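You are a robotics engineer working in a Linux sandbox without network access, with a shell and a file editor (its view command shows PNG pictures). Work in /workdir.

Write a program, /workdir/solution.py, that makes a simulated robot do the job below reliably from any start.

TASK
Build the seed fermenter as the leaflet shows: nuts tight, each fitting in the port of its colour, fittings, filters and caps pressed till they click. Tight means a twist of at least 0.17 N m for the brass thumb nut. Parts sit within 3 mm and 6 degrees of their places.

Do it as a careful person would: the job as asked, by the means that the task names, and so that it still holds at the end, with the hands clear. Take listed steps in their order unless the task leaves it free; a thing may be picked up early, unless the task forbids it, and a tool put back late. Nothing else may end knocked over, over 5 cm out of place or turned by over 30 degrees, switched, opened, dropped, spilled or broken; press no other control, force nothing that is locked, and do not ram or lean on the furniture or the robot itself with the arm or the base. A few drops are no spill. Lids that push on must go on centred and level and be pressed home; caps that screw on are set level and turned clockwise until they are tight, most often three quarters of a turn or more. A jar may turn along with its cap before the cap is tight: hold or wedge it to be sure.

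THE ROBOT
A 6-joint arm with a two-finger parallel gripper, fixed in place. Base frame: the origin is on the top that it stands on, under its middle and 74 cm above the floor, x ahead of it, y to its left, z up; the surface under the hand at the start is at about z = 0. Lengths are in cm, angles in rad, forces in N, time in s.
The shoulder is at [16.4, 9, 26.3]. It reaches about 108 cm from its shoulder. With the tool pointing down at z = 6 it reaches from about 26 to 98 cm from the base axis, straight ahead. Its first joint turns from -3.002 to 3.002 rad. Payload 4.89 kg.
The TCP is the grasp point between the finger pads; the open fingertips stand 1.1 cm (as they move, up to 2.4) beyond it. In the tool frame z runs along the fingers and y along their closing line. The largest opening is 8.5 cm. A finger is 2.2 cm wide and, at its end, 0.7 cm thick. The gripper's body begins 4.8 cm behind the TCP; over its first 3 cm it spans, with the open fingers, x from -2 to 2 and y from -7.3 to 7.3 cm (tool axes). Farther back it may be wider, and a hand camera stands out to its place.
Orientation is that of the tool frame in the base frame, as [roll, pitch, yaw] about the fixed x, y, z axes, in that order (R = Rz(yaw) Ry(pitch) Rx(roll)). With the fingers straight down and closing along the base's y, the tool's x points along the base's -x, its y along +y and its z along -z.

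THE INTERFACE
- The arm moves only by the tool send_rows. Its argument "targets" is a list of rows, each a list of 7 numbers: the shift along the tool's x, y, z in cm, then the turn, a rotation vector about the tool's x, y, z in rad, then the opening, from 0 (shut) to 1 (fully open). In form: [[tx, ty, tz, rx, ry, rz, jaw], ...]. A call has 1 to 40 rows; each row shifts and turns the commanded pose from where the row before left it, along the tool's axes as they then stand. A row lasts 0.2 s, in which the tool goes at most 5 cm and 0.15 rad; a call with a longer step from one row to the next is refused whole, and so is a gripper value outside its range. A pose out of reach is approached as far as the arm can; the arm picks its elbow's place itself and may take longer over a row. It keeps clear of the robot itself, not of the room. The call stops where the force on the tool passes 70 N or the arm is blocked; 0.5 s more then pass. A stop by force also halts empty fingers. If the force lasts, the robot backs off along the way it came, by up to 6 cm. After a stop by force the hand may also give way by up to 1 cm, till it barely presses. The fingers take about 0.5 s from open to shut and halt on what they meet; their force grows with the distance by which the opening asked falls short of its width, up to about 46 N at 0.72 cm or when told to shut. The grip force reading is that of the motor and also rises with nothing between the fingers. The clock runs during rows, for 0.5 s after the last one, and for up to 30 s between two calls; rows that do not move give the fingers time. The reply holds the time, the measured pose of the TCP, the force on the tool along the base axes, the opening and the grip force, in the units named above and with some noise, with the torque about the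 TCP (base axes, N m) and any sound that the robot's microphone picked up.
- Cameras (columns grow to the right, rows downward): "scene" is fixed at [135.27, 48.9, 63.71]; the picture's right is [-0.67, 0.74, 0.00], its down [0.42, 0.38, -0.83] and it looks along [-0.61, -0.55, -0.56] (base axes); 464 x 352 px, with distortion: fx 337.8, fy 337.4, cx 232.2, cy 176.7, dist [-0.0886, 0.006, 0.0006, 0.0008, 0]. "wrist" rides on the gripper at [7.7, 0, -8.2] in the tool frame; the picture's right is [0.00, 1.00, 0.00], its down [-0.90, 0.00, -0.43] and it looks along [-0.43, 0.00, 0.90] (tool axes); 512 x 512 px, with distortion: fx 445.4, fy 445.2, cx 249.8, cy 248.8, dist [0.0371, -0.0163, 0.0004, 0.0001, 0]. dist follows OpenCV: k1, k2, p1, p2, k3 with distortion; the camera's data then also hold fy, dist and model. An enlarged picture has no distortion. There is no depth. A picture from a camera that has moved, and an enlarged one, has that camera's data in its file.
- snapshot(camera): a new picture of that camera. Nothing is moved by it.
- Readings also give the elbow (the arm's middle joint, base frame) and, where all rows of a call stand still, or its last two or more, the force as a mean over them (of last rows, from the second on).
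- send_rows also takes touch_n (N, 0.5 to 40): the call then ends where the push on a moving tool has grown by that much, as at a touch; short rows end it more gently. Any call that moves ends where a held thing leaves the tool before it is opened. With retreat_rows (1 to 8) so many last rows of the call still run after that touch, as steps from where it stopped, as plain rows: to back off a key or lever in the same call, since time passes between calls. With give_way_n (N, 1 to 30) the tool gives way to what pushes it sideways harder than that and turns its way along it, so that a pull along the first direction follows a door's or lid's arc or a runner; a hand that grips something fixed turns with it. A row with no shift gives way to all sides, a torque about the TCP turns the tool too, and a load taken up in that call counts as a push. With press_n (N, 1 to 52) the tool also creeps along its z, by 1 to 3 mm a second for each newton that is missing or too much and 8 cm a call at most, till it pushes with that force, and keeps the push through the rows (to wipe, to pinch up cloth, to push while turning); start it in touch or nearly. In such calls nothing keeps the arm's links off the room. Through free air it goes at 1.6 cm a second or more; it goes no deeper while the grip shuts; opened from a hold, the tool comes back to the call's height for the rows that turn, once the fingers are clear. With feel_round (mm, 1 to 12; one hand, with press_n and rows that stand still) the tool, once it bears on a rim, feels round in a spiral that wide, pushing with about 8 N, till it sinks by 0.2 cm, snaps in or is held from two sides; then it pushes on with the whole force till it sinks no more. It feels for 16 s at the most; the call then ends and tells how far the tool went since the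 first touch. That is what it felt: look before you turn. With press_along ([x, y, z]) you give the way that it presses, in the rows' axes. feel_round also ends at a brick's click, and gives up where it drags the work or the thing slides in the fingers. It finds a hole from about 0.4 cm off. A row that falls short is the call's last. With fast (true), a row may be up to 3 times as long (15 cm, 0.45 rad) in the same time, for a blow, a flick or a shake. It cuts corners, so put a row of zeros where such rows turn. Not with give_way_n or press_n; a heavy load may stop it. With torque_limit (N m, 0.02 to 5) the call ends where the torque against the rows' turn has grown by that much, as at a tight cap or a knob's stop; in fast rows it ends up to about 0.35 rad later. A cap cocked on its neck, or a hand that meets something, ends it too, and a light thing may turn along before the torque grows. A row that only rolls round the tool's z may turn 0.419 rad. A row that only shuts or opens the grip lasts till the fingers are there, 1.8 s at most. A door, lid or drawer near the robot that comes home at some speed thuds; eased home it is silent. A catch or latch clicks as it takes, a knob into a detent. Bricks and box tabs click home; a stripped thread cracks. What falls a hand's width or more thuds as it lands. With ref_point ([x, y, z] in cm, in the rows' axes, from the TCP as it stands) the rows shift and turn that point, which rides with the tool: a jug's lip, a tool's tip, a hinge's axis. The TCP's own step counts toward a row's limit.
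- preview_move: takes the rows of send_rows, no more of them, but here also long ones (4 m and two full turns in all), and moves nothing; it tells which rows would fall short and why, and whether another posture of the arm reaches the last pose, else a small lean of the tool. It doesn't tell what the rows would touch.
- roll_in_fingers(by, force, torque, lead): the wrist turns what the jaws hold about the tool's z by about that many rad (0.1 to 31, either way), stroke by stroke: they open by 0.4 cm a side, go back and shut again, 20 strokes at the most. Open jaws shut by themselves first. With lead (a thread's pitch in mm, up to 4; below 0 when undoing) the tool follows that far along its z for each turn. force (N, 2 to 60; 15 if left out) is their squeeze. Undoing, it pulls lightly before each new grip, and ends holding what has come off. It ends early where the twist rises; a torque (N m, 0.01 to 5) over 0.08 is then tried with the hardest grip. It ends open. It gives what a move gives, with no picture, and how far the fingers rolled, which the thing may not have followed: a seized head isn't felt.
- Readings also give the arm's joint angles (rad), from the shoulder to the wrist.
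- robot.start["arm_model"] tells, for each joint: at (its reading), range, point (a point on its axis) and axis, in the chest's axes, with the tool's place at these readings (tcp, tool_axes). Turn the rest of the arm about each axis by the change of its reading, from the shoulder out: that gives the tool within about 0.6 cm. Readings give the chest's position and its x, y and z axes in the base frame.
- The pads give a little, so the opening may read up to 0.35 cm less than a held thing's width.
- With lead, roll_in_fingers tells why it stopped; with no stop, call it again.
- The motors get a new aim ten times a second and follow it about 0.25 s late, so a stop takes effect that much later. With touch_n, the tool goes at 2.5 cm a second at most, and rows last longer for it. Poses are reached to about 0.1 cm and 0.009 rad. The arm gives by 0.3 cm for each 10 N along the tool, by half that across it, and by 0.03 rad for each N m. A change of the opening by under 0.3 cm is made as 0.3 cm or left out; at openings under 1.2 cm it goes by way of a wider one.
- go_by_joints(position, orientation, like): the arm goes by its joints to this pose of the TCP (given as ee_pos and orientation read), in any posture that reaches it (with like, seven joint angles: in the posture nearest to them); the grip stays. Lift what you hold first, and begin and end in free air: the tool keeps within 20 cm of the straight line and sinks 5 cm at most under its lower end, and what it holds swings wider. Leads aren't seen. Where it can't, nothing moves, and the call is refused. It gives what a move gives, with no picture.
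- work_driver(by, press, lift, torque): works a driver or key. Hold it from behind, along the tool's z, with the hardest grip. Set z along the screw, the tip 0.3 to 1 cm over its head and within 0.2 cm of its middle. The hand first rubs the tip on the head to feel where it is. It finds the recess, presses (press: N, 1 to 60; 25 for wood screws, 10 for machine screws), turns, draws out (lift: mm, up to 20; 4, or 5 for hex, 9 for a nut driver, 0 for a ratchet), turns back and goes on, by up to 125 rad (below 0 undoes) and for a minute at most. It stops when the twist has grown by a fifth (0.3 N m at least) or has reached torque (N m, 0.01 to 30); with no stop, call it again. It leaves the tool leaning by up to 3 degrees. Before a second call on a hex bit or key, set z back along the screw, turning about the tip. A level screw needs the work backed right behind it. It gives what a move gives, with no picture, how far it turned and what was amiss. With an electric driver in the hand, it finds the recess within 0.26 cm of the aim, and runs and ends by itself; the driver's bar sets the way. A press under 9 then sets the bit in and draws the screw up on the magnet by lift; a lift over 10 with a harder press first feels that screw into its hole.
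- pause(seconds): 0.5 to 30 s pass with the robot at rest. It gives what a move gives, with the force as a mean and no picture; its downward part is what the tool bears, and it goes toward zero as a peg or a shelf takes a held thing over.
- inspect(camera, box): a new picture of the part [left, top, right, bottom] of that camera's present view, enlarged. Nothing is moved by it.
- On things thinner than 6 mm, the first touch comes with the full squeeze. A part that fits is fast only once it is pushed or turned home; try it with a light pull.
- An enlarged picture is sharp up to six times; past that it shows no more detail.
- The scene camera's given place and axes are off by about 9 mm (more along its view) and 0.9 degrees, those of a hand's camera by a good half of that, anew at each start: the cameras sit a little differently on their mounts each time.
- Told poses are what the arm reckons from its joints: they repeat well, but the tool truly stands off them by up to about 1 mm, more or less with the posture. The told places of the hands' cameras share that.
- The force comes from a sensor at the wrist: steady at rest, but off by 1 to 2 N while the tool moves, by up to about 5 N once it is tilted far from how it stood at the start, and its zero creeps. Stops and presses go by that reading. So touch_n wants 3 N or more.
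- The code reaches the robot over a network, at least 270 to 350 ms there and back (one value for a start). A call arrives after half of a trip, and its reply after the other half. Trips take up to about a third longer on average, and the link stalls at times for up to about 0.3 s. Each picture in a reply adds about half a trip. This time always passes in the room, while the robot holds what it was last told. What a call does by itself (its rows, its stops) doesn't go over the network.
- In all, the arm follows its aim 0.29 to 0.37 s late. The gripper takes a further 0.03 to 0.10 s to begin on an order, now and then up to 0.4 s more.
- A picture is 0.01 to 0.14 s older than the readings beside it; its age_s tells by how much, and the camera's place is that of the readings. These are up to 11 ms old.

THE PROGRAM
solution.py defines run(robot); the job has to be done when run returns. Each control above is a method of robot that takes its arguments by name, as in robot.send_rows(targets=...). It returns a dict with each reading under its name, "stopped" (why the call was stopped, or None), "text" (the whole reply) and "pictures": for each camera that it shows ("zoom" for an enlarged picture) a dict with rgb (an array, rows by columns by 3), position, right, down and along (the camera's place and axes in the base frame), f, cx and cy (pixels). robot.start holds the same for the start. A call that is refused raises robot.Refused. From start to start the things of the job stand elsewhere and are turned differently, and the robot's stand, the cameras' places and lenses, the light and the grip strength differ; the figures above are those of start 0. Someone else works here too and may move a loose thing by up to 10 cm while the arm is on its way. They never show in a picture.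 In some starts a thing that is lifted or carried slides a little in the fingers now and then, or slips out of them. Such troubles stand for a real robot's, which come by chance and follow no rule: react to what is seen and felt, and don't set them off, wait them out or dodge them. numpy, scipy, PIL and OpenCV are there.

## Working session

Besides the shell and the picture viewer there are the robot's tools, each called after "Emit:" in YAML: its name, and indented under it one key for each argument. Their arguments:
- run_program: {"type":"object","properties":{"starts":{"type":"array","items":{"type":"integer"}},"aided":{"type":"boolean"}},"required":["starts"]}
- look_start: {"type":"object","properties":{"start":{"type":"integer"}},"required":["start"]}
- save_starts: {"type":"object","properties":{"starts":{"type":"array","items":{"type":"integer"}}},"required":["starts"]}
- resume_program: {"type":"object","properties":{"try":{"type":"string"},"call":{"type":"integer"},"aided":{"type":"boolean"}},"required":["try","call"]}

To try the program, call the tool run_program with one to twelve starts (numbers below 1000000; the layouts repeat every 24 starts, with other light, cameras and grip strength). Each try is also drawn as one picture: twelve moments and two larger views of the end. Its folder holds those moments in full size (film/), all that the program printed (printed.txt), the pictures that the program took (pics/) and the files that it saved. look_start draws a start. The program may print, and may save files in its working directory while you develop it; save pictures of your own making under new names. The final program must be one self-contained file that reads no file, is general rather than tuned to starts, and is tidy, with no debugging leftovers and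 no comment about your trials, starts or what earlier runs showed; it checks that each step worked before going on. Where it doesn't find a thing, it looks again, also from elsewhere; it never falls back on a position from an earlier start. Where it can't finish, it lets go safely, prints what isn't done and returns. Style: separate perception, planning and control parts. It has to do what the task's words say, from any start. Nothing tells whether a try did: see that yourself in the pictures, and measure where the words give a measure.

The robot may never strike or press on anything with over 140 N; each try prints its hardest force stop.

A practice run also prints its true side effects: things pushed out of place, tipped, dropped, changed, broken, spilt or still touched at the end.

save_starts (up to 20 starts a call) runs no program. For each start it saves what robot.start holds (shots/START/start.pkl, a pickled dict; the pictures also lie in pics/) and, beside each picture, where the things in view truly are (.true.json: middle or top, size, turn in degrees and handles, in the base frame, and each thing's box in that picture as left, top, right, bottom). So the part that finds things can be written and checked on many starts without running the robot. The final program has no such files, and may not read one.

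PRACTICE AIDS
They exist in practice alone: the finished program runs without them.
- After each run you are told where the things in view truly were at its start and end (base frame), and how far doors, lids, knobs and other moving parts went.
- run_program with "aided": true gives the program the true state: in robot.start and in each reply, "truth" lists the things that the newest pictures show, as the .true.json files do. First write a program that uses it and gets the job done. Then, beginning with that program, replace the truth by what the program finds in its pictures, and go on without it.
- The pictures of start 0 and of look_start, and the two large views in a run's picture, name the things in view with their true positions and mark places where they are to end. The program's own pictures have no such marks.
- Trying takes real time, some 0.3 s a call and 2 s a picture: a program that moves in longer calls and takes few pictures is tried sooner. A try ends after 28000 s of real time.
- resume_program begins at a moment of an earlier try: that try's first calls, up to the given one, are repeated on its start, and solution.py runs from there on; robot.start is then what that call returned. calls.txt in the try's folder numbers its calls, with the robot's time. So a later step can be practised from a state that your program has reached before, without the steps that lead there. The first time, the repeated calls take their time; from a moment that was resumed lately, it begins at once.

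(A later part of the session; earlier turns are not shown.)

```bash
cd /workdir && cat src/p3_plan.py
```

```text
# ------------------------------------------------------------------------------------------------
# Planning
# ------------------------------------------------------------------------------------------------

UPPER_ARM, FOREARM, SIDESTEP, WRIST, HAND = 42.5, 39.2, 13.4, 10.0, 24.2
DOWNWARD = np.diag([-1.0, 1.0, -1.0])
PLAY = 0.6
LEAST_ROOM = 0.15
APPROACH, HOVER = 5.0, 3.0
YAWS = np.radians(np.arange(0, 360, 5))
TILTS = np.radians([0, 5, -5, 10, -10, 15, -15, 20, 24, 28, 31, 34, 37, 40, 43, 46, 50])


def heading(yaw, tilt=0.0):
    """The axes of a tool that points down, turned by yaw and then tilted toward its camera's side."""
    return turn(yaw * UP) @ turn((0, tilt, 0)) @ DOWNWARD


def holding(kind, yaw, tilt, wall):
    """The tool's pose in a part's frame, holding it with this yaw and tilt, this far beside its axis."""
    axes = heading(yaw, tilt)
    tips = turn(yaw * UP) @ (-1.1 * np.sin(tilt), wall, kind.grip + 1.1 * abs(np.sin(tilt)))
    return frame(tips - fingertip(kind.width) * axes[:, 2], axes)


def pad_corners(pose, width):
    """The two corners of the fingertips, midway between the fingers."""
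    return apply(pose, [(x, 0, fingertip(width)) for x in (-1.1, 1.1)])


def is_pinch(pose, width, floor):
    """Whether the fingers, at this pose of the tool, close on a level line and clear of the floor."""
    return abs(pose[2, 1]) < 0.07 and pad_corners(pose, width)[:, 2].min() > floor + 0.12


def pinches(thing, yaw, tilt):
    """Tool poses with this yaw and tilt that pinch a fallen thing, each with the length of its waist between the pads."""
    kind, axes, floor = thing.kind, heading(yaw, tilt), thing.lowest
    waist = apply(thing.pose, np.outer(np.linspace(*kind.waist, 31), UP))
    for aside, deep in product(np.arange(-1.5, 1.6, 0.25), np.arange(-0.25, 1.3, 0.25)):
        pose = frame(waist.mean(0) + axes @ (aside, 0, deep - fingertip(kind.width)), axes)
        x, _, z = apply(inverse(pose), waist).T
        length = np.ptp(kind.waist) * np.mean((abs(x) < 1.05) & (z < fingertip(kind.width) - 0.05))
        is_clear = kind.is_plain or apply(inverse(thing.pose), pad_corners(pose, kind.width))[:, 2].min() > kind.grip
        if length > 0.4 and is_clear and is_pinch(pose, kind.width, floor):
            yield pose, length


def upturns(thing):
    """Ways to turn a fallen thing upright, or else nearer to that, and to stand it on the bench or hang it up.

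    Each is a cost, the tool's pose in the thing's frame, and the thing's new pose with its heart over the origin.
    """
    kind, axis = thing.kind, thing.pose[:3, 2]
    yaws = YAWS[::6] if abs(axis[2]) > 0.997 else np.arctan2(axis[1], axis[0]) + np.array([0, np.pi])
    for yaw, tilt in product(yaws, np.radians(np.arange(-40, 66, 7.5))):
        options, lean = list(pinches(thing, yaw, tilt)), np.arctan2(axis[:2] @ polar(1, yaw), axis[2])
        for left in (0,) if kind.rest else (0, 0.15, -0.15, 0.3, -0.3, 1.0, -1.0, 1.4, -1.4, 1.75, -1.75):
            swing = wrap(left - lean)
            if not options or not -0.7 < tilt + swing < 1.15 or abs(left) > max(abs(lean) - 0.5, 0):
                continue
            axes = turn((0, swing, 0)) @ turn(-yaw * UP) @ thing.pose[:3, :3]
            axes = axes if left else turn(lean_of(frame(axes=axes))) @ axes
            pose = frame(-axes @ kind.heart * (1, 1, 0), axes)
            pose[2, 3] = -Thing(kind, pose).lowest * (not kind.rest)
            ways = []
            for tool, length in options:
                grasp = inverse(thing.pose) @ tool
                drop = max(0.1 - pad_corners(pose @ grasp, kind.width)[:, 2].min(), 0)
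                cost = (3 * max(1.6 - length, 0) ** 2 + 4 * drop + 3 * abs(left) + 8 * (abs(left) > 0.5)
                        + 0.5 * (abs(tilt) + abs(tilt + swing)))
                ways += [(cost, grasp, moved(pose, drop * UP))] * int(drop < 0.6 * (not kind.rest) + 1e-6)
            yield from sorted(ways, key=lambda way: way[0])[:1]


def beads(a, b, radius, count):
    """Balls (x, y, z, radius) in a row."""
    return np.c_[np.linspace(a, b, count), np.full(count, radius)]


def hand_balls(opening):
    """Balls that fill the finger pads, and balls that fill the rest of the hand, in the tool frame."""
    half, tip = opening / 2, fingertip(opening)
    pads, rest = [], [beads((0, 0, -10.6), (0, 0, -HAND - 3), 4.6, 8), beads((8.2, 0, -9.3), (4, 0, -13), 2.4, 4)]
    for side in (1, -1):
        rest.append(beads((-4.6, 0.8 * side, -9.6), (-4.6, 0.8 * side, -11.6), 1.6, 2))
        pads += [beads((x, side * (half + 0.38), tip - 0.36), (x, side * (half + 0.38), tip - 3.5), 0.42, 7)
                 for x in (-0.78, -0.26, 0.26, 0.78)]
        knuckle = 5.6 + 0.07 * opening
        for x in (-0.8, 0.8):
            links = [(x, side * (half + 0.7), tip - 3.2), (x, side * (half + 2.5), tip - 5.1), (x, side * knuckle, -6.6)]
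            rest += [beads(links[0], links[1], 0.7, 4), beads(links[1], links[2], 0.8, 6),
                     beads(links[2], (x, side * 3, -8.6), 1.2, 3),
                     beads((1.5 * x, side * (half + 0.8), tip - 4.5), (1.5 * x, side * 1.3, -7.8), 0.8, 6)]
    return np.vstack(pads), np.vstack(rest)


def carried(pose, balls):
    return np.c_[apply(pose, balls[:, :3]), balls[:, 3]]


class Linkage:
    """The arm's kinematics, with its elbow up and its wrist as at the start."""

    def __init__(self, start):
        model = start['arm_model']
        self.base = np.add(start['chest position'], model['point'][0])
        self.limits = np.delete(model['range'], 2, 0) + [0.04, -0.04]
        self.limits[2, 0] = 0.14

    def chain(self, joints):
        """The tool's pose at these joint angles, and balls that fill the forearm and the wrist."""
        ahead, left = np.r_[polar(1, joints[0]), 0], np.r_[polar(1, joints[0] + np.pi / 2), 0]
        pitch = joints[1] + joints[2] - joints[3]
        upper, fore, up, out = (np.sin(angle) * ahead + np.cos(angle) * UP
                                for angle in (joints[1], joints[1] + joints[2], pitch, pitch + np.pi / 2))
        elbow = self.base + UPPER_ARM * upper
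        wrist = elbow + FOREARM * fore
        corner = wrist + SIDESTEP * left
        z = np.cos(joints[4]) * left - np.sin(joints[4]) * up
        x = -np.cos(joints[5]) * out - np.sin(joints[5]) * np.cross(z, out)
        balls = np.vstack([beads(elbow, wrist, 4.6, 20), beads(wrist - 2 * left, corner, 4.8, 7),
                           beads(corner - 2 * out, corner + WRIST * out, 4.8, 6),
                           beads(elbow, elbow + 14 * left, 7.0, 3)])
        return frame(corner + WRIST * out + HAND * z, np.c_[x, np.cross(z, x), z]), balls

    def solve(self, pose, strict=True):
        """The joint angles for this pose; None if it is out of reach, unless the nearest ones will do."""
        x, z = pose[:3, 0], pose[:3, 2]
        centre = pose[:3, 3] - HAND * z - self.base
        swing = np.arctan2(centre[1], centre[0]) - np.arcsin(min(SIDESTEP / np.hypot(*centre[:2]), 1))
        ahead, left = np.r_[polar(1, swing), 0], np.r_[polar(1, swing + np.pi / 2), 0]
        out = unit(np.cross(z, left))
        far, high = (centre - WRIST * out) @ ahead, (centre - WRIST * out)[2]
        bend = np.arccos(np.clip((far ** 2 + high ** 2 - UPPER_ARM ** 2 - FOREARM ** 2) / (2 * UPPER_ARM * FOREARM), -1, 1))
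        lean = np.arctan2(far, high) - np.arctan2(FOREARM * np.sin(bend), UPPER_ARM + FOREARM * np.cos(bend))
        joints = np.array([swing, lean, bend, lean + bend - np.arctan2(-out[2], out @ ahead), np.arccos(z @ left),
                           np.arctan2(-x @ np.cross(z, out), -x @ out)])
        within = (joints >= self.limits[:, 0]).all() and (joints <= self.limits[:, 1]).all()
        return joints if within or not strict else None


class Planner:
    """Chooses poses and paths that are in reach and clear of the things and of the furniture."""

    def __init__(self, linkage, things):
        self.linkage, self.things = linkage, things
        self.hands = {}

    def gap_to_things(self, balls, ignore=()):
        return min((thing.gaps(balls).min() for thing in self.things if thing.pose is not None and thing not in ignore),
                   default=np.inf)

    @staticmethod
    def gap_to_furniture(balls):
        """The bench lies under the work; the pegboard and the leaflet's sloping stand are to the right of it."""
        x, y, z, radius = balls.T
        leaflet = np.max([68 - x, 0.87 * (y + 19 + 0.55 * z), z - 30], 0)
        return (np.min([z, y + 43, leaflet], 0) - radius).min()

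    def is_on_bench(self, point):
        return 22 < point[0] < 118 and point[1] < 21 and self.gap_to_furniture(np.array([(*point[:2], 1, 0)])) > 0

    def room(self, joints, opening, ignore=(), load=None):
        """The least gap between the arm, with its load (thing, pose in the tool frame), and all else."""
        opening = round(opening, 1)
        if opening not in self.hands:
            self.hands[opening] = hand_balls(opening)
        pose, arm = self.linkage.chain(joints)
        pads, rest = (carried(pose, balls) for balls in self.hands[opening])
        balls = np.vstack([arm, rest])
        if load:
            thing, held = load
            balls, ignore = np.vstack([balls, carried(pose @ held, thing.kind.skin)]), (thing, *ignore)
        return min(self.gap_to_things(np.vstack([balls, pads]), ignore), self.gap_to_furniture(balls),
                   (pads[:, 2] - pads[:, 3]).min() + 0.6)

    def room_over(self, pose, heights, opening, ignore=()):
        """The least gap with the tool at these heights over the pose; negative where one is out of reach."""
        solutions = [self.linkage.solve(moved(pose, height * UP)) for height in heights]
        if any(joints is None for joints in solutions) or np.ptp([joints[5] for joints in solutions]) > 1:
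            return -1.0
        return min(self.room(joints, opening, ignore) for joints in solutions)

    def rise(self, pose, height):
        """Joint angles on the way straight up to this height, with the tool drawn in toward the base if need be."""
        inward = unit((self.linkage.base - pose[:3, 3]) * [1, 1, 0])
        own, way = self.linkage.solve(pose, strict=False), []
        climb = max(height - pose[2, 3], 0)
        for up in np.linspace(0, climb, int(np.ceil(climb / 4)) + 1)[1:]:
            for drawn in np.arange(0, 20, 1.0):
                joints = self.linkage.solve(moved(pose, up * UP + drawn * inward), strict=False)
                if joints[2] >= min(self.linkage.limits[2, 0], own[2]):
                    break
            way.append(np.r_[joints[:5], own[5]])
        return way

    def rows(self, first, last):
        """How many rows a move between these joint angles takes."""
        poses = [self.linkage.chain(joints)[0] for joints in np.linspace(first, last, 6)]
        paces = [max(norm((b - a)[:3, 3]) / 4.3, norm(turn_between(a, b)) / 0.14) for a, b in zip(poses, poses[1:])]
        return int(np.ceil(5 * max(paces) - 0.05))

    def route(self, start, goal, opening, load=None):
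        """Poses that lead from the start to the goal, over the top of whatever is between them."""
        first, last = self.linkage.solve(start, strict=False), self.linkage.solve(goal)
        if last is None:
            raise Trouble('a pose is out of reach')
        at_ends = min(self.room(first, opening, load=load), self.room(last, opening, load=load))
        lowest = min(start[2, 3], goal[2, 3])
        if norm((goal - start)[:2, 3]) > 14:
            tops = [thing.highest for thing in self.things if thing.pose is not None and not (load and thing is load[0])]
            hanging = apply(load[1], load[0].kind.bottom * UP)[2] if load else 0
            lowest = max(tops + [STUD_TOP]) + max(hanging, 2.4) + 2.5
        for wanted, height in product((1.5, 0.6, 0.1), lowest + np.arange(0, 24, 3)):
            corners = [first, *self.rise(start, height), *self.rise(goal, height)[::-1], last]
            path = [joints for a, b in zip(corners, corners[1:]) for joints in np.linspace(a, b, 2 * self.rows(a, b) + 1)[1:]]
            if all(self.room(joints, opening, load=load) >= min(wanted, at_ends - 0.15) for joints in path):
                return [self.linkage.chain(joints)[0] for joints in path[1:-1:2]] + [goal]
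        raise Trouble('there is no clear way')

    def viewpoint(self, point, distance, yaw, slant, opening, load=None):
        """A clear pose from which the camera looks at the point, with about this yaw and slant from the vertical."""
        for yaw_change in sorted(np.radians(np.arange(-180, 180, 20)), key=abs):
            for slant_change in (0, -0.2, -0.4, 0.2):
                axes = heading(yaw + yaw_change, CAMERA_PITCH - slant - slant_change)
                pose = frame(point - axes @ apply(MOUNT, (0, 0, distance)), axes)
                joints = self.linkage.solve(pose)
                if joints is not None and self.room(joints, opening, load=load) > 2:
                    return pose
        raise Trouble('there is no place to look from')

    def rate(self, pose, heights, opening, ignore):
        """The wrist's roll at this pose, and a cost that grows as room or reach run short there and at these heights."""
        joints = self.linkage.solve(pose)
        room = -1.0 if joints is None else self.room_over(pose, heights, opening, ignore)
        if room < LEAST_ROOM:
            return 0.0, np.inf
        return joints[5], 3 * max(1 - room, 0) + 4 * max(0.4 - joints[2], 0) + 3 * max(abs(joints[5]) - 2.8, 0)

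    def stance(self, point, opening, ignore, roll):
        """The roomiest pose that points the tool straight down at the point; roll is the wrist's present one."""
        poses = [frame(point, heading(yaw)) for yaw in YAWS]
        rolls, costs = np.array([self.rate(pose, (0, 2), opening, ignore) for pose in poses]).T
        if costs.min() == np.inf:
            raise Trouble('there is no room for the hand')
        return poses[np.argmin(costs + 0.3 * abs(rolls - roll))]

    def grasp(self, thing, goal, heights, roll):
        """Chooses how to hold a thing from its top, so that it can go to the goal.

        heights are those over the goal that the tool must pass; roll is the wrist's present one.
        Returns the tool's pose in the thing's frame and the turn that the thing gets at the goal, or None.
        """
        kind, opening = thing.kind, thing.kind.width + 2 * PLAY
        spins = YAWS[None, :] - YAWS[:, None]
        unfit = np.where(abs(wrap(spins, kind.period or YAWS[1])) < 0.01, 0, np.inf)
        lifts = (0, 2.5, max(APPROACH, 1.5 - kind.bottom))
        chosen, lowest, floor = None, np.inf, thing.lowest
        for tilt, wall in product(TILTS, {kind.wall, -kind.wall}):
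            price = 1.5 * bool(tilt) + 6 * abs(tilt)
            if price >= lowest:
                continue
            grasps = [holding(kind, yaw, tilt, wall) for yaw in YAWS]
            rolls, costs = np.array([self.rate(thing.pose @ grasp, lifts, opening, (thing,))
                                     if is_pinch(thing.pose @ grasp, kind.width, floor) else (0, np.inf)
                                     for grasp in grasps]).T
            if price + costs.min() < lowest:
                ends, more = np.array([self.rate(goal @ grasp, heights, opening, (thing,)) for grasp in grasps]).T
                total = price + (costs + 0.1 * abs(rolls - roll))[:, None] + more + 0.1 * abs(ends - rolls[:, None]) + unfit
                best = np.unravel_index(total.argmin(), total.shape)
                if total[best] < lowest:
                    chosen, lowest = (grasps[best[0]], spins[best]), total[best]
        return chosen

    def free_places(self, thing, bench):
        """Places on the bench with the most room round them, the nearer to the thing the better."""
        places = np.array([(x, y, bench) for x in np.arange(44, 95, 5.0) for y in np.arange(-10, 11, 5.0)])
        balls = [np.array([(x, y, z, 0) for z in (1, 8)]) for x, y, _ in places]
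        room = np.array([min(self.gap_to_things(pair, (thing,)), 9) for pair in balls]) - thing.kind.radius
        return places[np.argsort(0.04 * norm(places - thing.middle, axis=1) - room)[:3]]

    def upturn(self, thing, places):
        """Chooses how to pick up a fallen thing and set it down at one of the places.

        Returns the tool's pose in the thing's frame and the thing's new pose, or None.
        """
        kind, opening = thing.kind, thing.kind.width + 2 * PLAY
        lifts = (0, 2.5, max(APPROACH, 1.5 - kind.bottom))
        chosen, lowest = None, np.inf
        for price, grasp, pose in sorted(upturns(thing), key=lambda way: way[0]):
            if price >= lowest:
                break
            price += self.rate(thing.pose @ grasp, lifts, opening, (thing,))[1]
            for goal in (upright(place, yaw) @ pose for place, yaw in product(places, YAWS[::6])):
                if price + 0.3 < lowest:
                    cost = price + self.rate(goal @ grasp, lifts, opening, (thing,))[1]
                    if cost < lowest:
                        chosen, lowest = (grasp, goal), cost
        return chosen
```

```bash
cd /workdir && cat src/p4_control.py src/p5_job.py
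```

```text
# ------------------------------------------------------------------------------------------------
# Control
# ------------------------------------------------------------------------------------------------

FULL_OPENING = 8.5
SIDE_GIVE = 0.015
WRIST_SWING = 2.95


class Arm:
    """Moves the tool, and keeps its pose in the frame in which the wrist camera's place is told."""

    def __init__(self, robot):
        self.robot = robot
        self.offset, self.idle_force = np.zeros(3), np.zeros(3)
        self.reply = self.pose = self.opening = None
        self.clicked = False
        self.note(robot.start)
        self.jaw = min(self.opening / FULL_OPENING, 1.0)
        self.offset = View(robot.start['pictures']['wrist'], self.opening).tool[:3, 3] - self.pose[:3, 3]
        self.note(robot.start)

    @property
    def roll(self):
        return self.reply['joint angles'][-1]

    @property
    def push(self):
        """The force on the tool, less what it read when it last settled in free air."""
        return self.reply['force'] - self.idle_force

    def call(self, control, **arguments):
        """Calls one of the robot's controls, and listens for a click."""
        try:
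            reply = getattr(self.robot, control)(**arguments)
        except self.robot.Refused as refusal:
            raise Trouble(f'the robot refused a call: {refusal}') from None
        self.clicked |= 'snap' in reply['text'].partition('heard:')[2]
        return reply

    def note(self, reply):
        """Takes over the readings of a move. Returns why it was stopped, or None."""
        self.reply, self.opening = reply, reply['opening']
        self.pose = frame(reply['ee_pos'] + self.offset, Rotation.from_euler('xyz', reply['orientation']).as_matrix())
        return reply.get('stopped')

    def correct(self, pose):
        """Takes over the finer reading of the pose that comes with a picture."""
        self.offset += 0.1 * (pose - self.pose)[:3, 3]
        self.pose = pose

    def send(self, rows, **options):
        """Returns why the rows were stopped, or None."""
        for first in range(0, len(rows), 40):
            targets = [[*map(float, row), self.jaw] for row in rows[first:first + 40]]
            stopped = self.note(self.call('send_rows', targets=targets, **options))
            if stopped:
                return stopped
        return None

    def follow(self, poses, stride=4.5, **options):
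        """Goes straight from one of the poses to the next, by rows of this length at most."""
        rows, here, last = [], self.pose, self.pose
        for pose in poses:
            shift, spin = (pose - last)[:3, 3], turn_between(last, pose)
            count = int(max(norm(shift) / stride, norm(spin) / 0.145)) + 1
            for share in np.arange(1, count + 1) / count:
                goal, axes = moved(last, share * shift, share * spin), here[:3, :3]
                step, twist = np.round((goal - here)[:3, 3] @ axes, 2), np.round(turn_between(here, goal) @ axes, 3)
                rows.append(np.r_[step, twist])
                here = here @ frame(step, turn(twist))
            last = pose
        return self.send(rows, **options)

    def shift(self, step, stride=4.5, **options):
        return self.follow([moved(self.pose, step)], stride, **options)

    def settle(self, pose):
        """Comes down on the pose, which is in free air, from just above it."""
        self.follow([moved(pose, height * UP) for height in (0.8, 0.4, 0.2, 0)])
        self.idle_force = np.array(self.reply['force'])

    def grip(self, opening):
        self.jaw = float(np.clip(opening / FULL_OPENING, 0, 1))
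        self.send(np.zeros((2, 6)))

    def feel_in(self):
        """Feels for the way into a hole under the load, and pushes lightly till it sinks no more."""
        self.send(np.zeros((2, 6)), press_n=8, feel_round=3, press_along=[float(v) for v in -self.pose[2, :3]])

    def press(self, most, depth=np.inf):
        """Presses down by steps, yielding sideways, till it clicks, is this deep or pushes this hard; then eases off."""
        start, sent = self.pose, np.zeros(3)
        for _ in range(int(most / 4) + 2):
            if self.clicked or self.push[2] > most or (start - self.pose)[2, 3] > depth:
                break
            step = SIDE_GIVE * self.push * (1, 1, 0) - 0.25 * UP
            if self.shift(step):
                return
            sent += step
        if self.push[2] > 3:
            self.shift(0.85 * ((self.pose - start)[:3, 3] - sent))

    def twist(self, angle, advance=0.0, **options):
        """Advances along the tool's axis, then rolls the wrist by the angle."""
        count = int(abs(angle) / 0.41) + 1
        return self.send([(0, 0, advance, 0, 0, 0)] * bool(advance) + [(0, 0, 0, 0, 0, angle / count)] * count, **options)

    def tighten(self, torque):
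        """Turns the nut between the fingers till the twist rises to the torque. Tells whether it did."""
        stopped = self.note(self.call('roll_in_fingers', by=6.0, force=15, torque=torque, lead=10 * THREAD_PITCH))
        self.jaw = self.opening / FULL_OPENING
        return 'rose to the torque' in (stopped or '')


# ------------------------------------------------------------------------------------------------
# Finding and following the things
# ------------------------------------------------------------------------------------------------

STATIONS = [((73, -1), 0.0, 0.3), ((99, 0), 0.0, 0.3), ((52, -1), 0.0, 0.25), ((48, -20), -1.57, 0.2),
            ((45, 8), -1.57, 0.1), ((80, 10), -1.57, 0.1), ((104, 8), 0.0, 0.4), ((104, -10), 0.0, 0.4),
            ((72, -12), -1.57, 0.3), ((32, 0), 3.14, 0.2), ((60, 6), 1.57, 0.2)]
CALIBRATION_VIEWS = [(PLATE, 24, 2.7, 0.1), (PLATE, 34, 1.5, 0.3), (PLATE, 24, 0.0, 0.5), (PLATE, 36, 0.0, 0.1),
                     (PLATE, 24, -1.5, 0.4), (PLATE, 32, -2.7, 0.1),
                     (VESSEL, 32, -2.1, 0.44), (VESSEL, 36, 0.0, 0.44), (VESSEL, 32, 2.1, 0.44)]


class Workshop:
    """Keeps track of where the things are, and takes the hand to them."""

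    def __init__(self, robot):
        self.arm = Arm(robot)
        self.eye = Eye(robot.start['pictures']['wrist'], self.arm)
        self.things = [Thing(kind) for kind in (*ALL_PARTS, RACK)]
        self.planner = Planner(Linkage(robot.start), self.things)
        self.load = None

    @property
    def base(self):
        """The part by which the fermenter is best seen."""
        return self.thing(PLATE if self.thing(PLATE).mounted else VESSEL)

    def thing(self, kind):
        return next(thing for thing in self.things if thing.kind is kind)

    def near(self, thing, reach=12):
        """The other things that may hide this one."""
        return [other for other in self.things if other is not thing and other.pose is not None
                and norm((other.pose - thing.pose)[:2, 3]) < reach + other.kind.radius]

    def travel(self, goal):
        """Goes to the pose by a clear way."""
        for _ in range(3):
            path = self.planner.route(self.arm.pose, goal, self.arm.opening, self.load)
            stopped = self.arm.follow(path)
            self.check_grip()
            if stopped:
                raise Trouble(f'the arm was stopped on its way: {stopped}')
            if norm((self.arm.pose - goal)[:3, 3]) < 0.5 and norm(turn_between(self.arm.pose, goal)) < 0.03:
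                return
        raise Trouble('the arm does not get there')

    def face(self, point, distance, yaw, slant):
        self.travel(self.planner.viewpoint(point, distance, yaw, slant, self.arm.opening, self.load))

    def look_at(self, thing, margin=0.8):
        kind = thing.kind
        size = kind.reach if thing.leans else np.hypot(kind.radius, (kind.top - max(kind.bottom, 0)) / 3)
        return self.eye.look(thing.middle, size + margin)

    def identify(self, kind, position):
        """Looks closely at the place. Returns a thing of this kind as it best fits there, and how well it does."""
        thing = Thing(kind, upright(position))
        view, others = self.look_at(thing, 1.0 + 0.25 * kind.radius), self.near(thing)
        span, spread = 0.6 + 0.25 * kind.radius, (3, 3, 0.3, 0.003, 0.003, 0.3 * bool(kind.period))
        fits = [self.eye.fit(kind.shape, upright(position, yaw), [view], spread, (span, span, 0, 0, 0, 0.2), others)
                for yaw in ((0, 0.35, 0.7) if kind is PLATE else (0,))]
        pose, quality = max(fits, key=lambda fit: fit[1])
        if kind.period:
            pose = self.eye.orient(kind, pose, view, others)
            pose, quality = self.eye.fit(kind.shape, pose, [view], spread, (0.3, 0.3, 0, 0, 0, 0.05), others)
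        thing.pose = self.eye.stood_up(pose, view, position[2])
        return thing, quality * min(self.eye.colour_share(view, pose, kind.patch, kind.colour, others) / 0.45, 1)

    def is_explained(self, view, point):
        """Whether the top of a thing that is already known lies on the line of sight through the point."""
        eye = self.eye.camera(view)[:3, 3]
        for thing in self.things:
            if thing.pose is not None and thing.kind is not RACK:
                face = apply(thing.pose, thing.kind.patch[2] * UP)
                if norm(eye + (point - eye) * (face - eye)[2] / (point - eye)[2] - face) < 0.85 * thing.kind.radius + 0.3:
                    return True
        return False

    def rack_slots(self):
        """The places where a fitting may hang: in line with the two probes, whose colours are unmistakable."""
        rack, first, second = (self.thing(kind).pose for kind in (RACK, ACIDITY_PROBE, OXYGEN_PROBE))
        if rack is not None:
            return [apply(rack, (step * RACK_PITCH, 0, RACK_TOP)) for step in range(-3, 4)]
        if first is None or second is None:
            return []
        along = unit((second - first)[:3, 3])
        return [first[:3, 3] + step * RACK_PITCH * along for step in sorted(range(-5, 7), key=lambda step: abs(step - 2))]

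    def note_rack(self):
        """Notes where the rack stands, from the fittings that hang in it."""
        hanging = np.array([thing.pose[:2, 3] for thing in self.things if thing.kind.rest])
        along = np.linalg.svd(hanging - hanging.mean(0))[2][0]
        self.thing(RACK).pose = upright((*hanging.mean(0), self.eye.bench), np.arctan2(along[1], along[0]))
        for thing in self.things:
            thing.slot = thing.pose if thing.kind.rest else None

    def stations(self, wanted):
        """Places to look at, with the yaw and slant of the view: the bench all over, and the rack once it turns up."""
        seen = 0
        for (x, y), yaw, slant in STATIONS:
            yield (x, y, 0.0), yaw, slant
            hanging = [thing.pose[:3, 3] for thing in wanted if thing.kind.rest and thing.pose is not None]
            if len(hanging) > seen and any(thing.kind.rest and thing.pose is None for thing in wanted):
                seen = len(hanging)
                yield np.mean(hanging, 0), -1.57, 0.2

    def survey(self, wanted):
        """Looks over the bench, from one place after another, till the wanted things are found."""
        feet = {thing: thing.pose[2, 3] if thing.mounted else self.eye.bench + thing.kind.rest for thing in wanted}
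        guesses = {thing: [] for thing in wanted}
        for thing in wanted:
            thing.pose = None
        for point, yaw, slant in self.stations(wanted):
            self.face(np.array(point), 46 - 0.6 * point[2], yaw, slant)
            view = self.eye.look()
            self.eye.note_bench(view)
            for thing in wanted:
                if thing.pose is None:
                    guesses[thing] += self.search_view(view, thing, feet[thing])
            if all(thing.pose is not None for thing in wanted):
                return
        for thing in wanted:
            if thing.pose is None and guesses[thing]:
                thing.pose = max(guesses[thing], key=lambda guess: guess[0])[1]
        if any(thing.pose is None for thing in wanted):
            raise Lost('not found: ' + ', '.join(thing.kind.name for thing in wanted if thing.pose is None))

    def search_view(self, view, thing, foot):
        """Gives the thing its pose if the view surely shows it. Returns the less sure finds as (quality, pose)."""
        kind, eye, guesses = thing.kind, self.eye, []
        places = [place for place in self.rack_slots()
                  if kind.rest and eye.colour_share(view, upright(place), kind.patch, kind.colour) > 0.15]
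        if not kind.rest or kind in (ACIDITY_PROBE, OXYGEN_PROBE) or self.thing(RACK).pose is not None:
            places += eye.spot(view, kind, foot)
        places = [place for place in places if eye.sees(view, place, kind.radius)
                  and not self.is_explained(view, place + kind.patch[2] * UP)]
        for place in places[:3]:
            found, quality = self.identify(kind, place)
            if quality > GOOD_FIT and not self.is_explained(view, apply(found.pose, kind.patch[2] * UP)):
                guesses.append((quality, found.pose))
                if quality > SURE_FIT or kind is VESSEL:
                    thing.pose = found.pose
                    break
        return guesses

    def landing(self, view, ray, kind):
        """Where the heart of a part that is seen along this ray would be, lying on the bench or on a known thing."""
        eye, above = self.eye.camera(view)[:3, 3], min(kind.radius, 1.2)
        balls = beads(eye, eye + ray * (self.eye.bench + above - eye[2]) / min(ray[2], -0.1), above, 150)
        for thing in self.things:
            if thing.pose is not None and thing.kind.radius > 3:
                balls = balls[:np.argmax(np.r_[thing.gaps(balls) < 0, True]) + 1]
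        return balls[-1, :3]

    def settled(self, kind, pose):
        """The pose, set straight if it is that of a part standing on the bench or hanging in the rack."""
        foot = self.eye.bench + kind.rest
        if Thing(kind, pose).leans or abs(pose[2, 3] - foot) > 0.5:
            return pose
        return upright((*pose[:2, 3], foot), yaw_of(pose))

    def examine(self, kind, pose, view):
        """Looks from two more sides at what the view shows in this pose. Returns its true pose, if it is of this kind."""
        eye, shape, others = self.eye, kind.whole or kind.shape, self.near(Thing(kind, pose))
        views, poses = [view], [pose]
        for yaw in (2.1, -2.1):
            heart = apply(poses[0], kind.heart)
            self.face(heart, 22 + kind.reach, yaw, 0.5)
            views.insert(0, eye.look(heart, kind.reach + 1.5))
            poses = [eye.fit(shape, pose, views, (1, 1, 2, 0.1, 0.1, 0.1), (0, 0, 2.5 / len(views), 0, 0, 0), others,
                             eye.sight_axes(views[1], heart), heart, (0.15, 0.1, 0.06, 0.04))[0] for pose in poses[:4]]
            heart = apply(max(poses, key=lambda pose: eye.evidence(shape, pose, views, others)), kind.heart)
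            poses += eye.attitudes(kind, heart, views[0], others)[:4]
            poses.sort(key=lambda pose: -eye.evidence(shape, pose, views[:1], others))
        poses = [eye.fit(shape, pose, views, (1, 1, 1, 0.1, 0.1, 0.1), None, others, widths=(0.2, 0.1, 0.06, 0.04))[0]
                 for pose in poses]
        pose = max(poses, key=lambda pose: eye.evidence(shape, pose, views, others))
        if kind is PLATE:
            pose = eye.orient(kind, pose, view, others)
        pose, quality = eye.fit(shape, pose, views, (1, 1, 1, 0.1, 0.1, 0.1), None, others, widths=(0.06, 0.04, 0.03))
        return self.settled(kind, pose) if quality > GOOD_FIT + 0.05 else None

    def hunt(self, thing):
        """Looks over the bench, from the thing's last place outward, for a loose thing that may lie any way up."""
        eye, kind, last = self.eye, thing.kind, thing.pose[:2, 3]
        thing.pose, tried = None, []
        known = [other for other in self.things if other.pose is not None]
        for place, yaw, slant in sorted([(last, 0.0, 0.2)] + STATIONS, key=lambda station: norm(station[0] - last)):
            self.face(np.r_[place, 0], 46, yaw, slant)
            view, finds = eye.look(), []
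            eye.note_bench(view)
            points = [self.landing(view, ray, kind) for ray in eye.strays(view, kind, known)]
            points = [point for point in points if self.planner.is_on_bench(point) and eye.sees(view, point, kind.radius)
                      and sum(norm(point - other) < 1.5 for other in tried) < 2]
            for point in points[:2]:
                tried.append(point)
                close, others = eye.look(point, kind.reach + 1.5), self.near(Thing(kind, frame(point)))
                pose = eye.attitudes(kind, point, close, others)[0]
                worth = eye.evidence(kind.whole or kind.shape, pose, [close], others)
                finds.append((worth, pose, close))
                if worth > 30:
                    break
            for worth, pose, close in sorted(finds, key=lambda find: -find[0]):
                if worth > 8 and thing.pose is None:
                    thing.pose = self.examine(kind, pose, close)
            if thing.pose is not None:
                return
        raise Lost(f'the {kind.name} is not found')

    def find_again(self, thing):
        """Looks for a thing that is not where it was; what is mounted on it has gone with it."""
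        if not thing.mounted:
            return self.hunt(thing)
        riders = [other for other in self.things if other.mounted and other is not thing]
        places = [inverse(thing.pose) @ rider.pose for rider in riders]
        for rider in riders:
            rider.pose = None
        self.survey([thing])
        for rider, place in zip(riders, places):
            rider.pose = thing.pose @ place

    def calibrate(self):
        """Finds the two large parts, and from them how the camera sits on the hand and where the bench is."""
        plate, vessel = self.thing(PLATE), self.thing(VESSEL)
        self.survey([vessel, plate])
        views = {PLATE: [], VESSEL: []}
        for kind, distance, yaw, slant in CALIBRATION_VIEWS:
            self.face(self.thing(kind).middle, distance, yaw, slant)
            views[kind].append(self.look_at(self.thing(kind), 1.5))
        (plate.pose, vessel.pose), quality = self.eye.calibrate([(plate, views[PLATE]), (vessel, views[VESSEL])])
        if quality < GOOD_FIT:
            raise Trouble('the camera could not be calibrated')
        self.eye.bench = (plate.pose[2, 3] + vessel.pose[2, 3]) / 2
        return self.read_ports(views[PLATE])

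    def read_ports(self, views):
        """The port of each fitting, by the colours round the ports."""
        plate = self.thing(PLATE)
        shares = [[sum(self.eye.colour_share(view, plate.pose @ frame((x, y, 0)), (0.8, 1.17, PLATE_THICKNESS), kind.colour)
                       for view in views) for x, y in PORTS] for kind in PORT_FITTINGS]
        return {PORT_FITTINGS[row]: PORTS[column] for row, column in zip(*linear_sum_assignment(shares, maximize=True))}

    def remeasure(self, thing, views, span=0.0, height=0.1, lean=0.0):
        """Fits a thing anew: to the newest view alone, which must show it, and then to all."""
        kind, others = thing.kind, self.near(thing)
        lean = 0.03 if thing.leans else lean
        spread = (2, 2, height, lean, lean, 0.2 * bool(kind.period or thing.leans))
        pose, quality = self.eye.fit(thing.shape, thing.pose, views[-1:], spread,
                                     (span, span, 0, 0, 0, 0.1) if span else None, others)
        if quality < GOOD_FIT:
            raise Missing(thing)
        if len(views) > 1:
            pose, _ = self.eye.fit(thing.shape, pose, views, spread, None, others)
        change = levelled(pose) @ inverse(levelled(thing.pose))
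        for other in self.things:
            if thing.mounted and other.mounted:
                other.pose = change @ other.pose
        thing.pose = pose

    def gauge(self, thing, seat, view):
        """The pose on its seat, at any height, that best fits the part; None if the view does not show it there."""
        kind, others = thing.kind, self.near(thing)
        play = 0.03 + 0.01 * kind.radius ** 2
        spread = (play, play, 0.5, 0.02, 0.02, 0.2 * bool(kind.period))
        start = self.eye.orient(kind, seat.pose, view, others) if 0 < kind.period < 6 else seat.pose
        fits = [self.eye.fit(kind.shape, start @ frame(height * UP), [view], spread, (0, 0, 0.15, 0, 0, 0.05), others)
                for height in np.arange(0, min(seat.entry, 1.3), 0.25)]
        fits = [(pose, quality) for pose, quality in fits if seat.height(pose) > -0.2 and quality > GOOD_FIT]
        return max(fits, key=lambda fit: fit[1])[0] if fits else None

    def sits_down(self, thing, seat, allowance):
        """Whether a part that was put on its seat stands within the allowance of it; looks from other sides if in doubt."""
        found = None
        for yaw in (None, 0.0, 2.1, -2.1):
            thing.pose = seat.pose @ frame(min(allowance, 0.6) * UP)
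            if yaw is not None:
                self.face(thing.middle, 22, yaw, 0.45)
            pose = self.gauge(thing, seat, self.look_at(thing, 1.0))
            if pose is not None:
                found = thing.pose = pose
                if seat.height(pose) + thing.kind.radius * norm(lean_of(pose)) < allowance:
                    return True
        if found is None:
            raise Missing(thing)
        thing.pose = found
        return False

    def is_on_seat(self, thing, seat):
        """Whether a thing that left the fingers close over its seat has landed on it."""
        last_seen = thing.pose
        if norm((last_seen - seat.pose)[:2, 3]) > 1.5:
            return False
        try:
            thing.mounted = self.sits_down(thing, seat, max(min(seat.entry, 1.5) - 0.2, 0.3))
        except Missing:
            thing.pose = last_seen
        return thing.mounted

    def check_grip(self):
        """Raises Missing if the fingers have lost their load."""
        if self.load and self.arm.opening < self.load[0].kind.width - 0.6:
            (thing, held), self.load = self.load, None
            thing.pose = self.arm.pose @ held
            raise Missing(thing)

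    def measure_load(self):
        """Fits the held thing, which may have slid or turned in the fingers. Tells whether the picture shows it."""
        self.check_grip()
        thing, held = self.load
        kind, shape = thing.kind, thing.kind.whole or thing.kind.shape
        thing.pose = self.arm.pose @ held
        view = self.eye.look(apply(thing.pose, (kind.bottom + kind.top) / 2 * UP),
                             np.hypot(kind.radius, (kind.top - kind.bottom) / 3) + 0.6)
        start, axes, pivot = view.tool @ held, view.tool[:3, :3], apply(view.tool, (0, 0, 1.5))
        spin = bool(kind.period) or held[2, 2] > -0.95
        pose, quality = self.eye.fit(shape, start, [view], (0.1, 0.03, 0.1, 0.003, 0.03, 0.02 * spin), None, (), axes, pivot)
        if quality < SURE_FIT:
            spins = np.arange(-4, 5) * 0.3 / kind.radius if kind.period else [0]
            starts = [moved(start, spin=pitch * axes[:, 1], pivot=pivot) @ upright((0, 0, 0), angle)
                      for pitch, angle in product((0, -0.3, 0.3), spins)]
            fits = [self.eye.fit(shape, other, [view], (1, 0.05, 1, 0.005, 0.3, 0.1 * spin), (0.8, 0, 0.8, 0, 0.17, 0),
                                 (), axes, pivot) for other in starts]
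            pose, quality = max([(pose, quality + 0.04)] + fits, key=lambda fit: fit[1])
        if quality > GOOD_FIT:
            thing.pose, self.load = pose, (thing, inverse(view.tool) @ pose)
        return quality > GOOD_FIT
```

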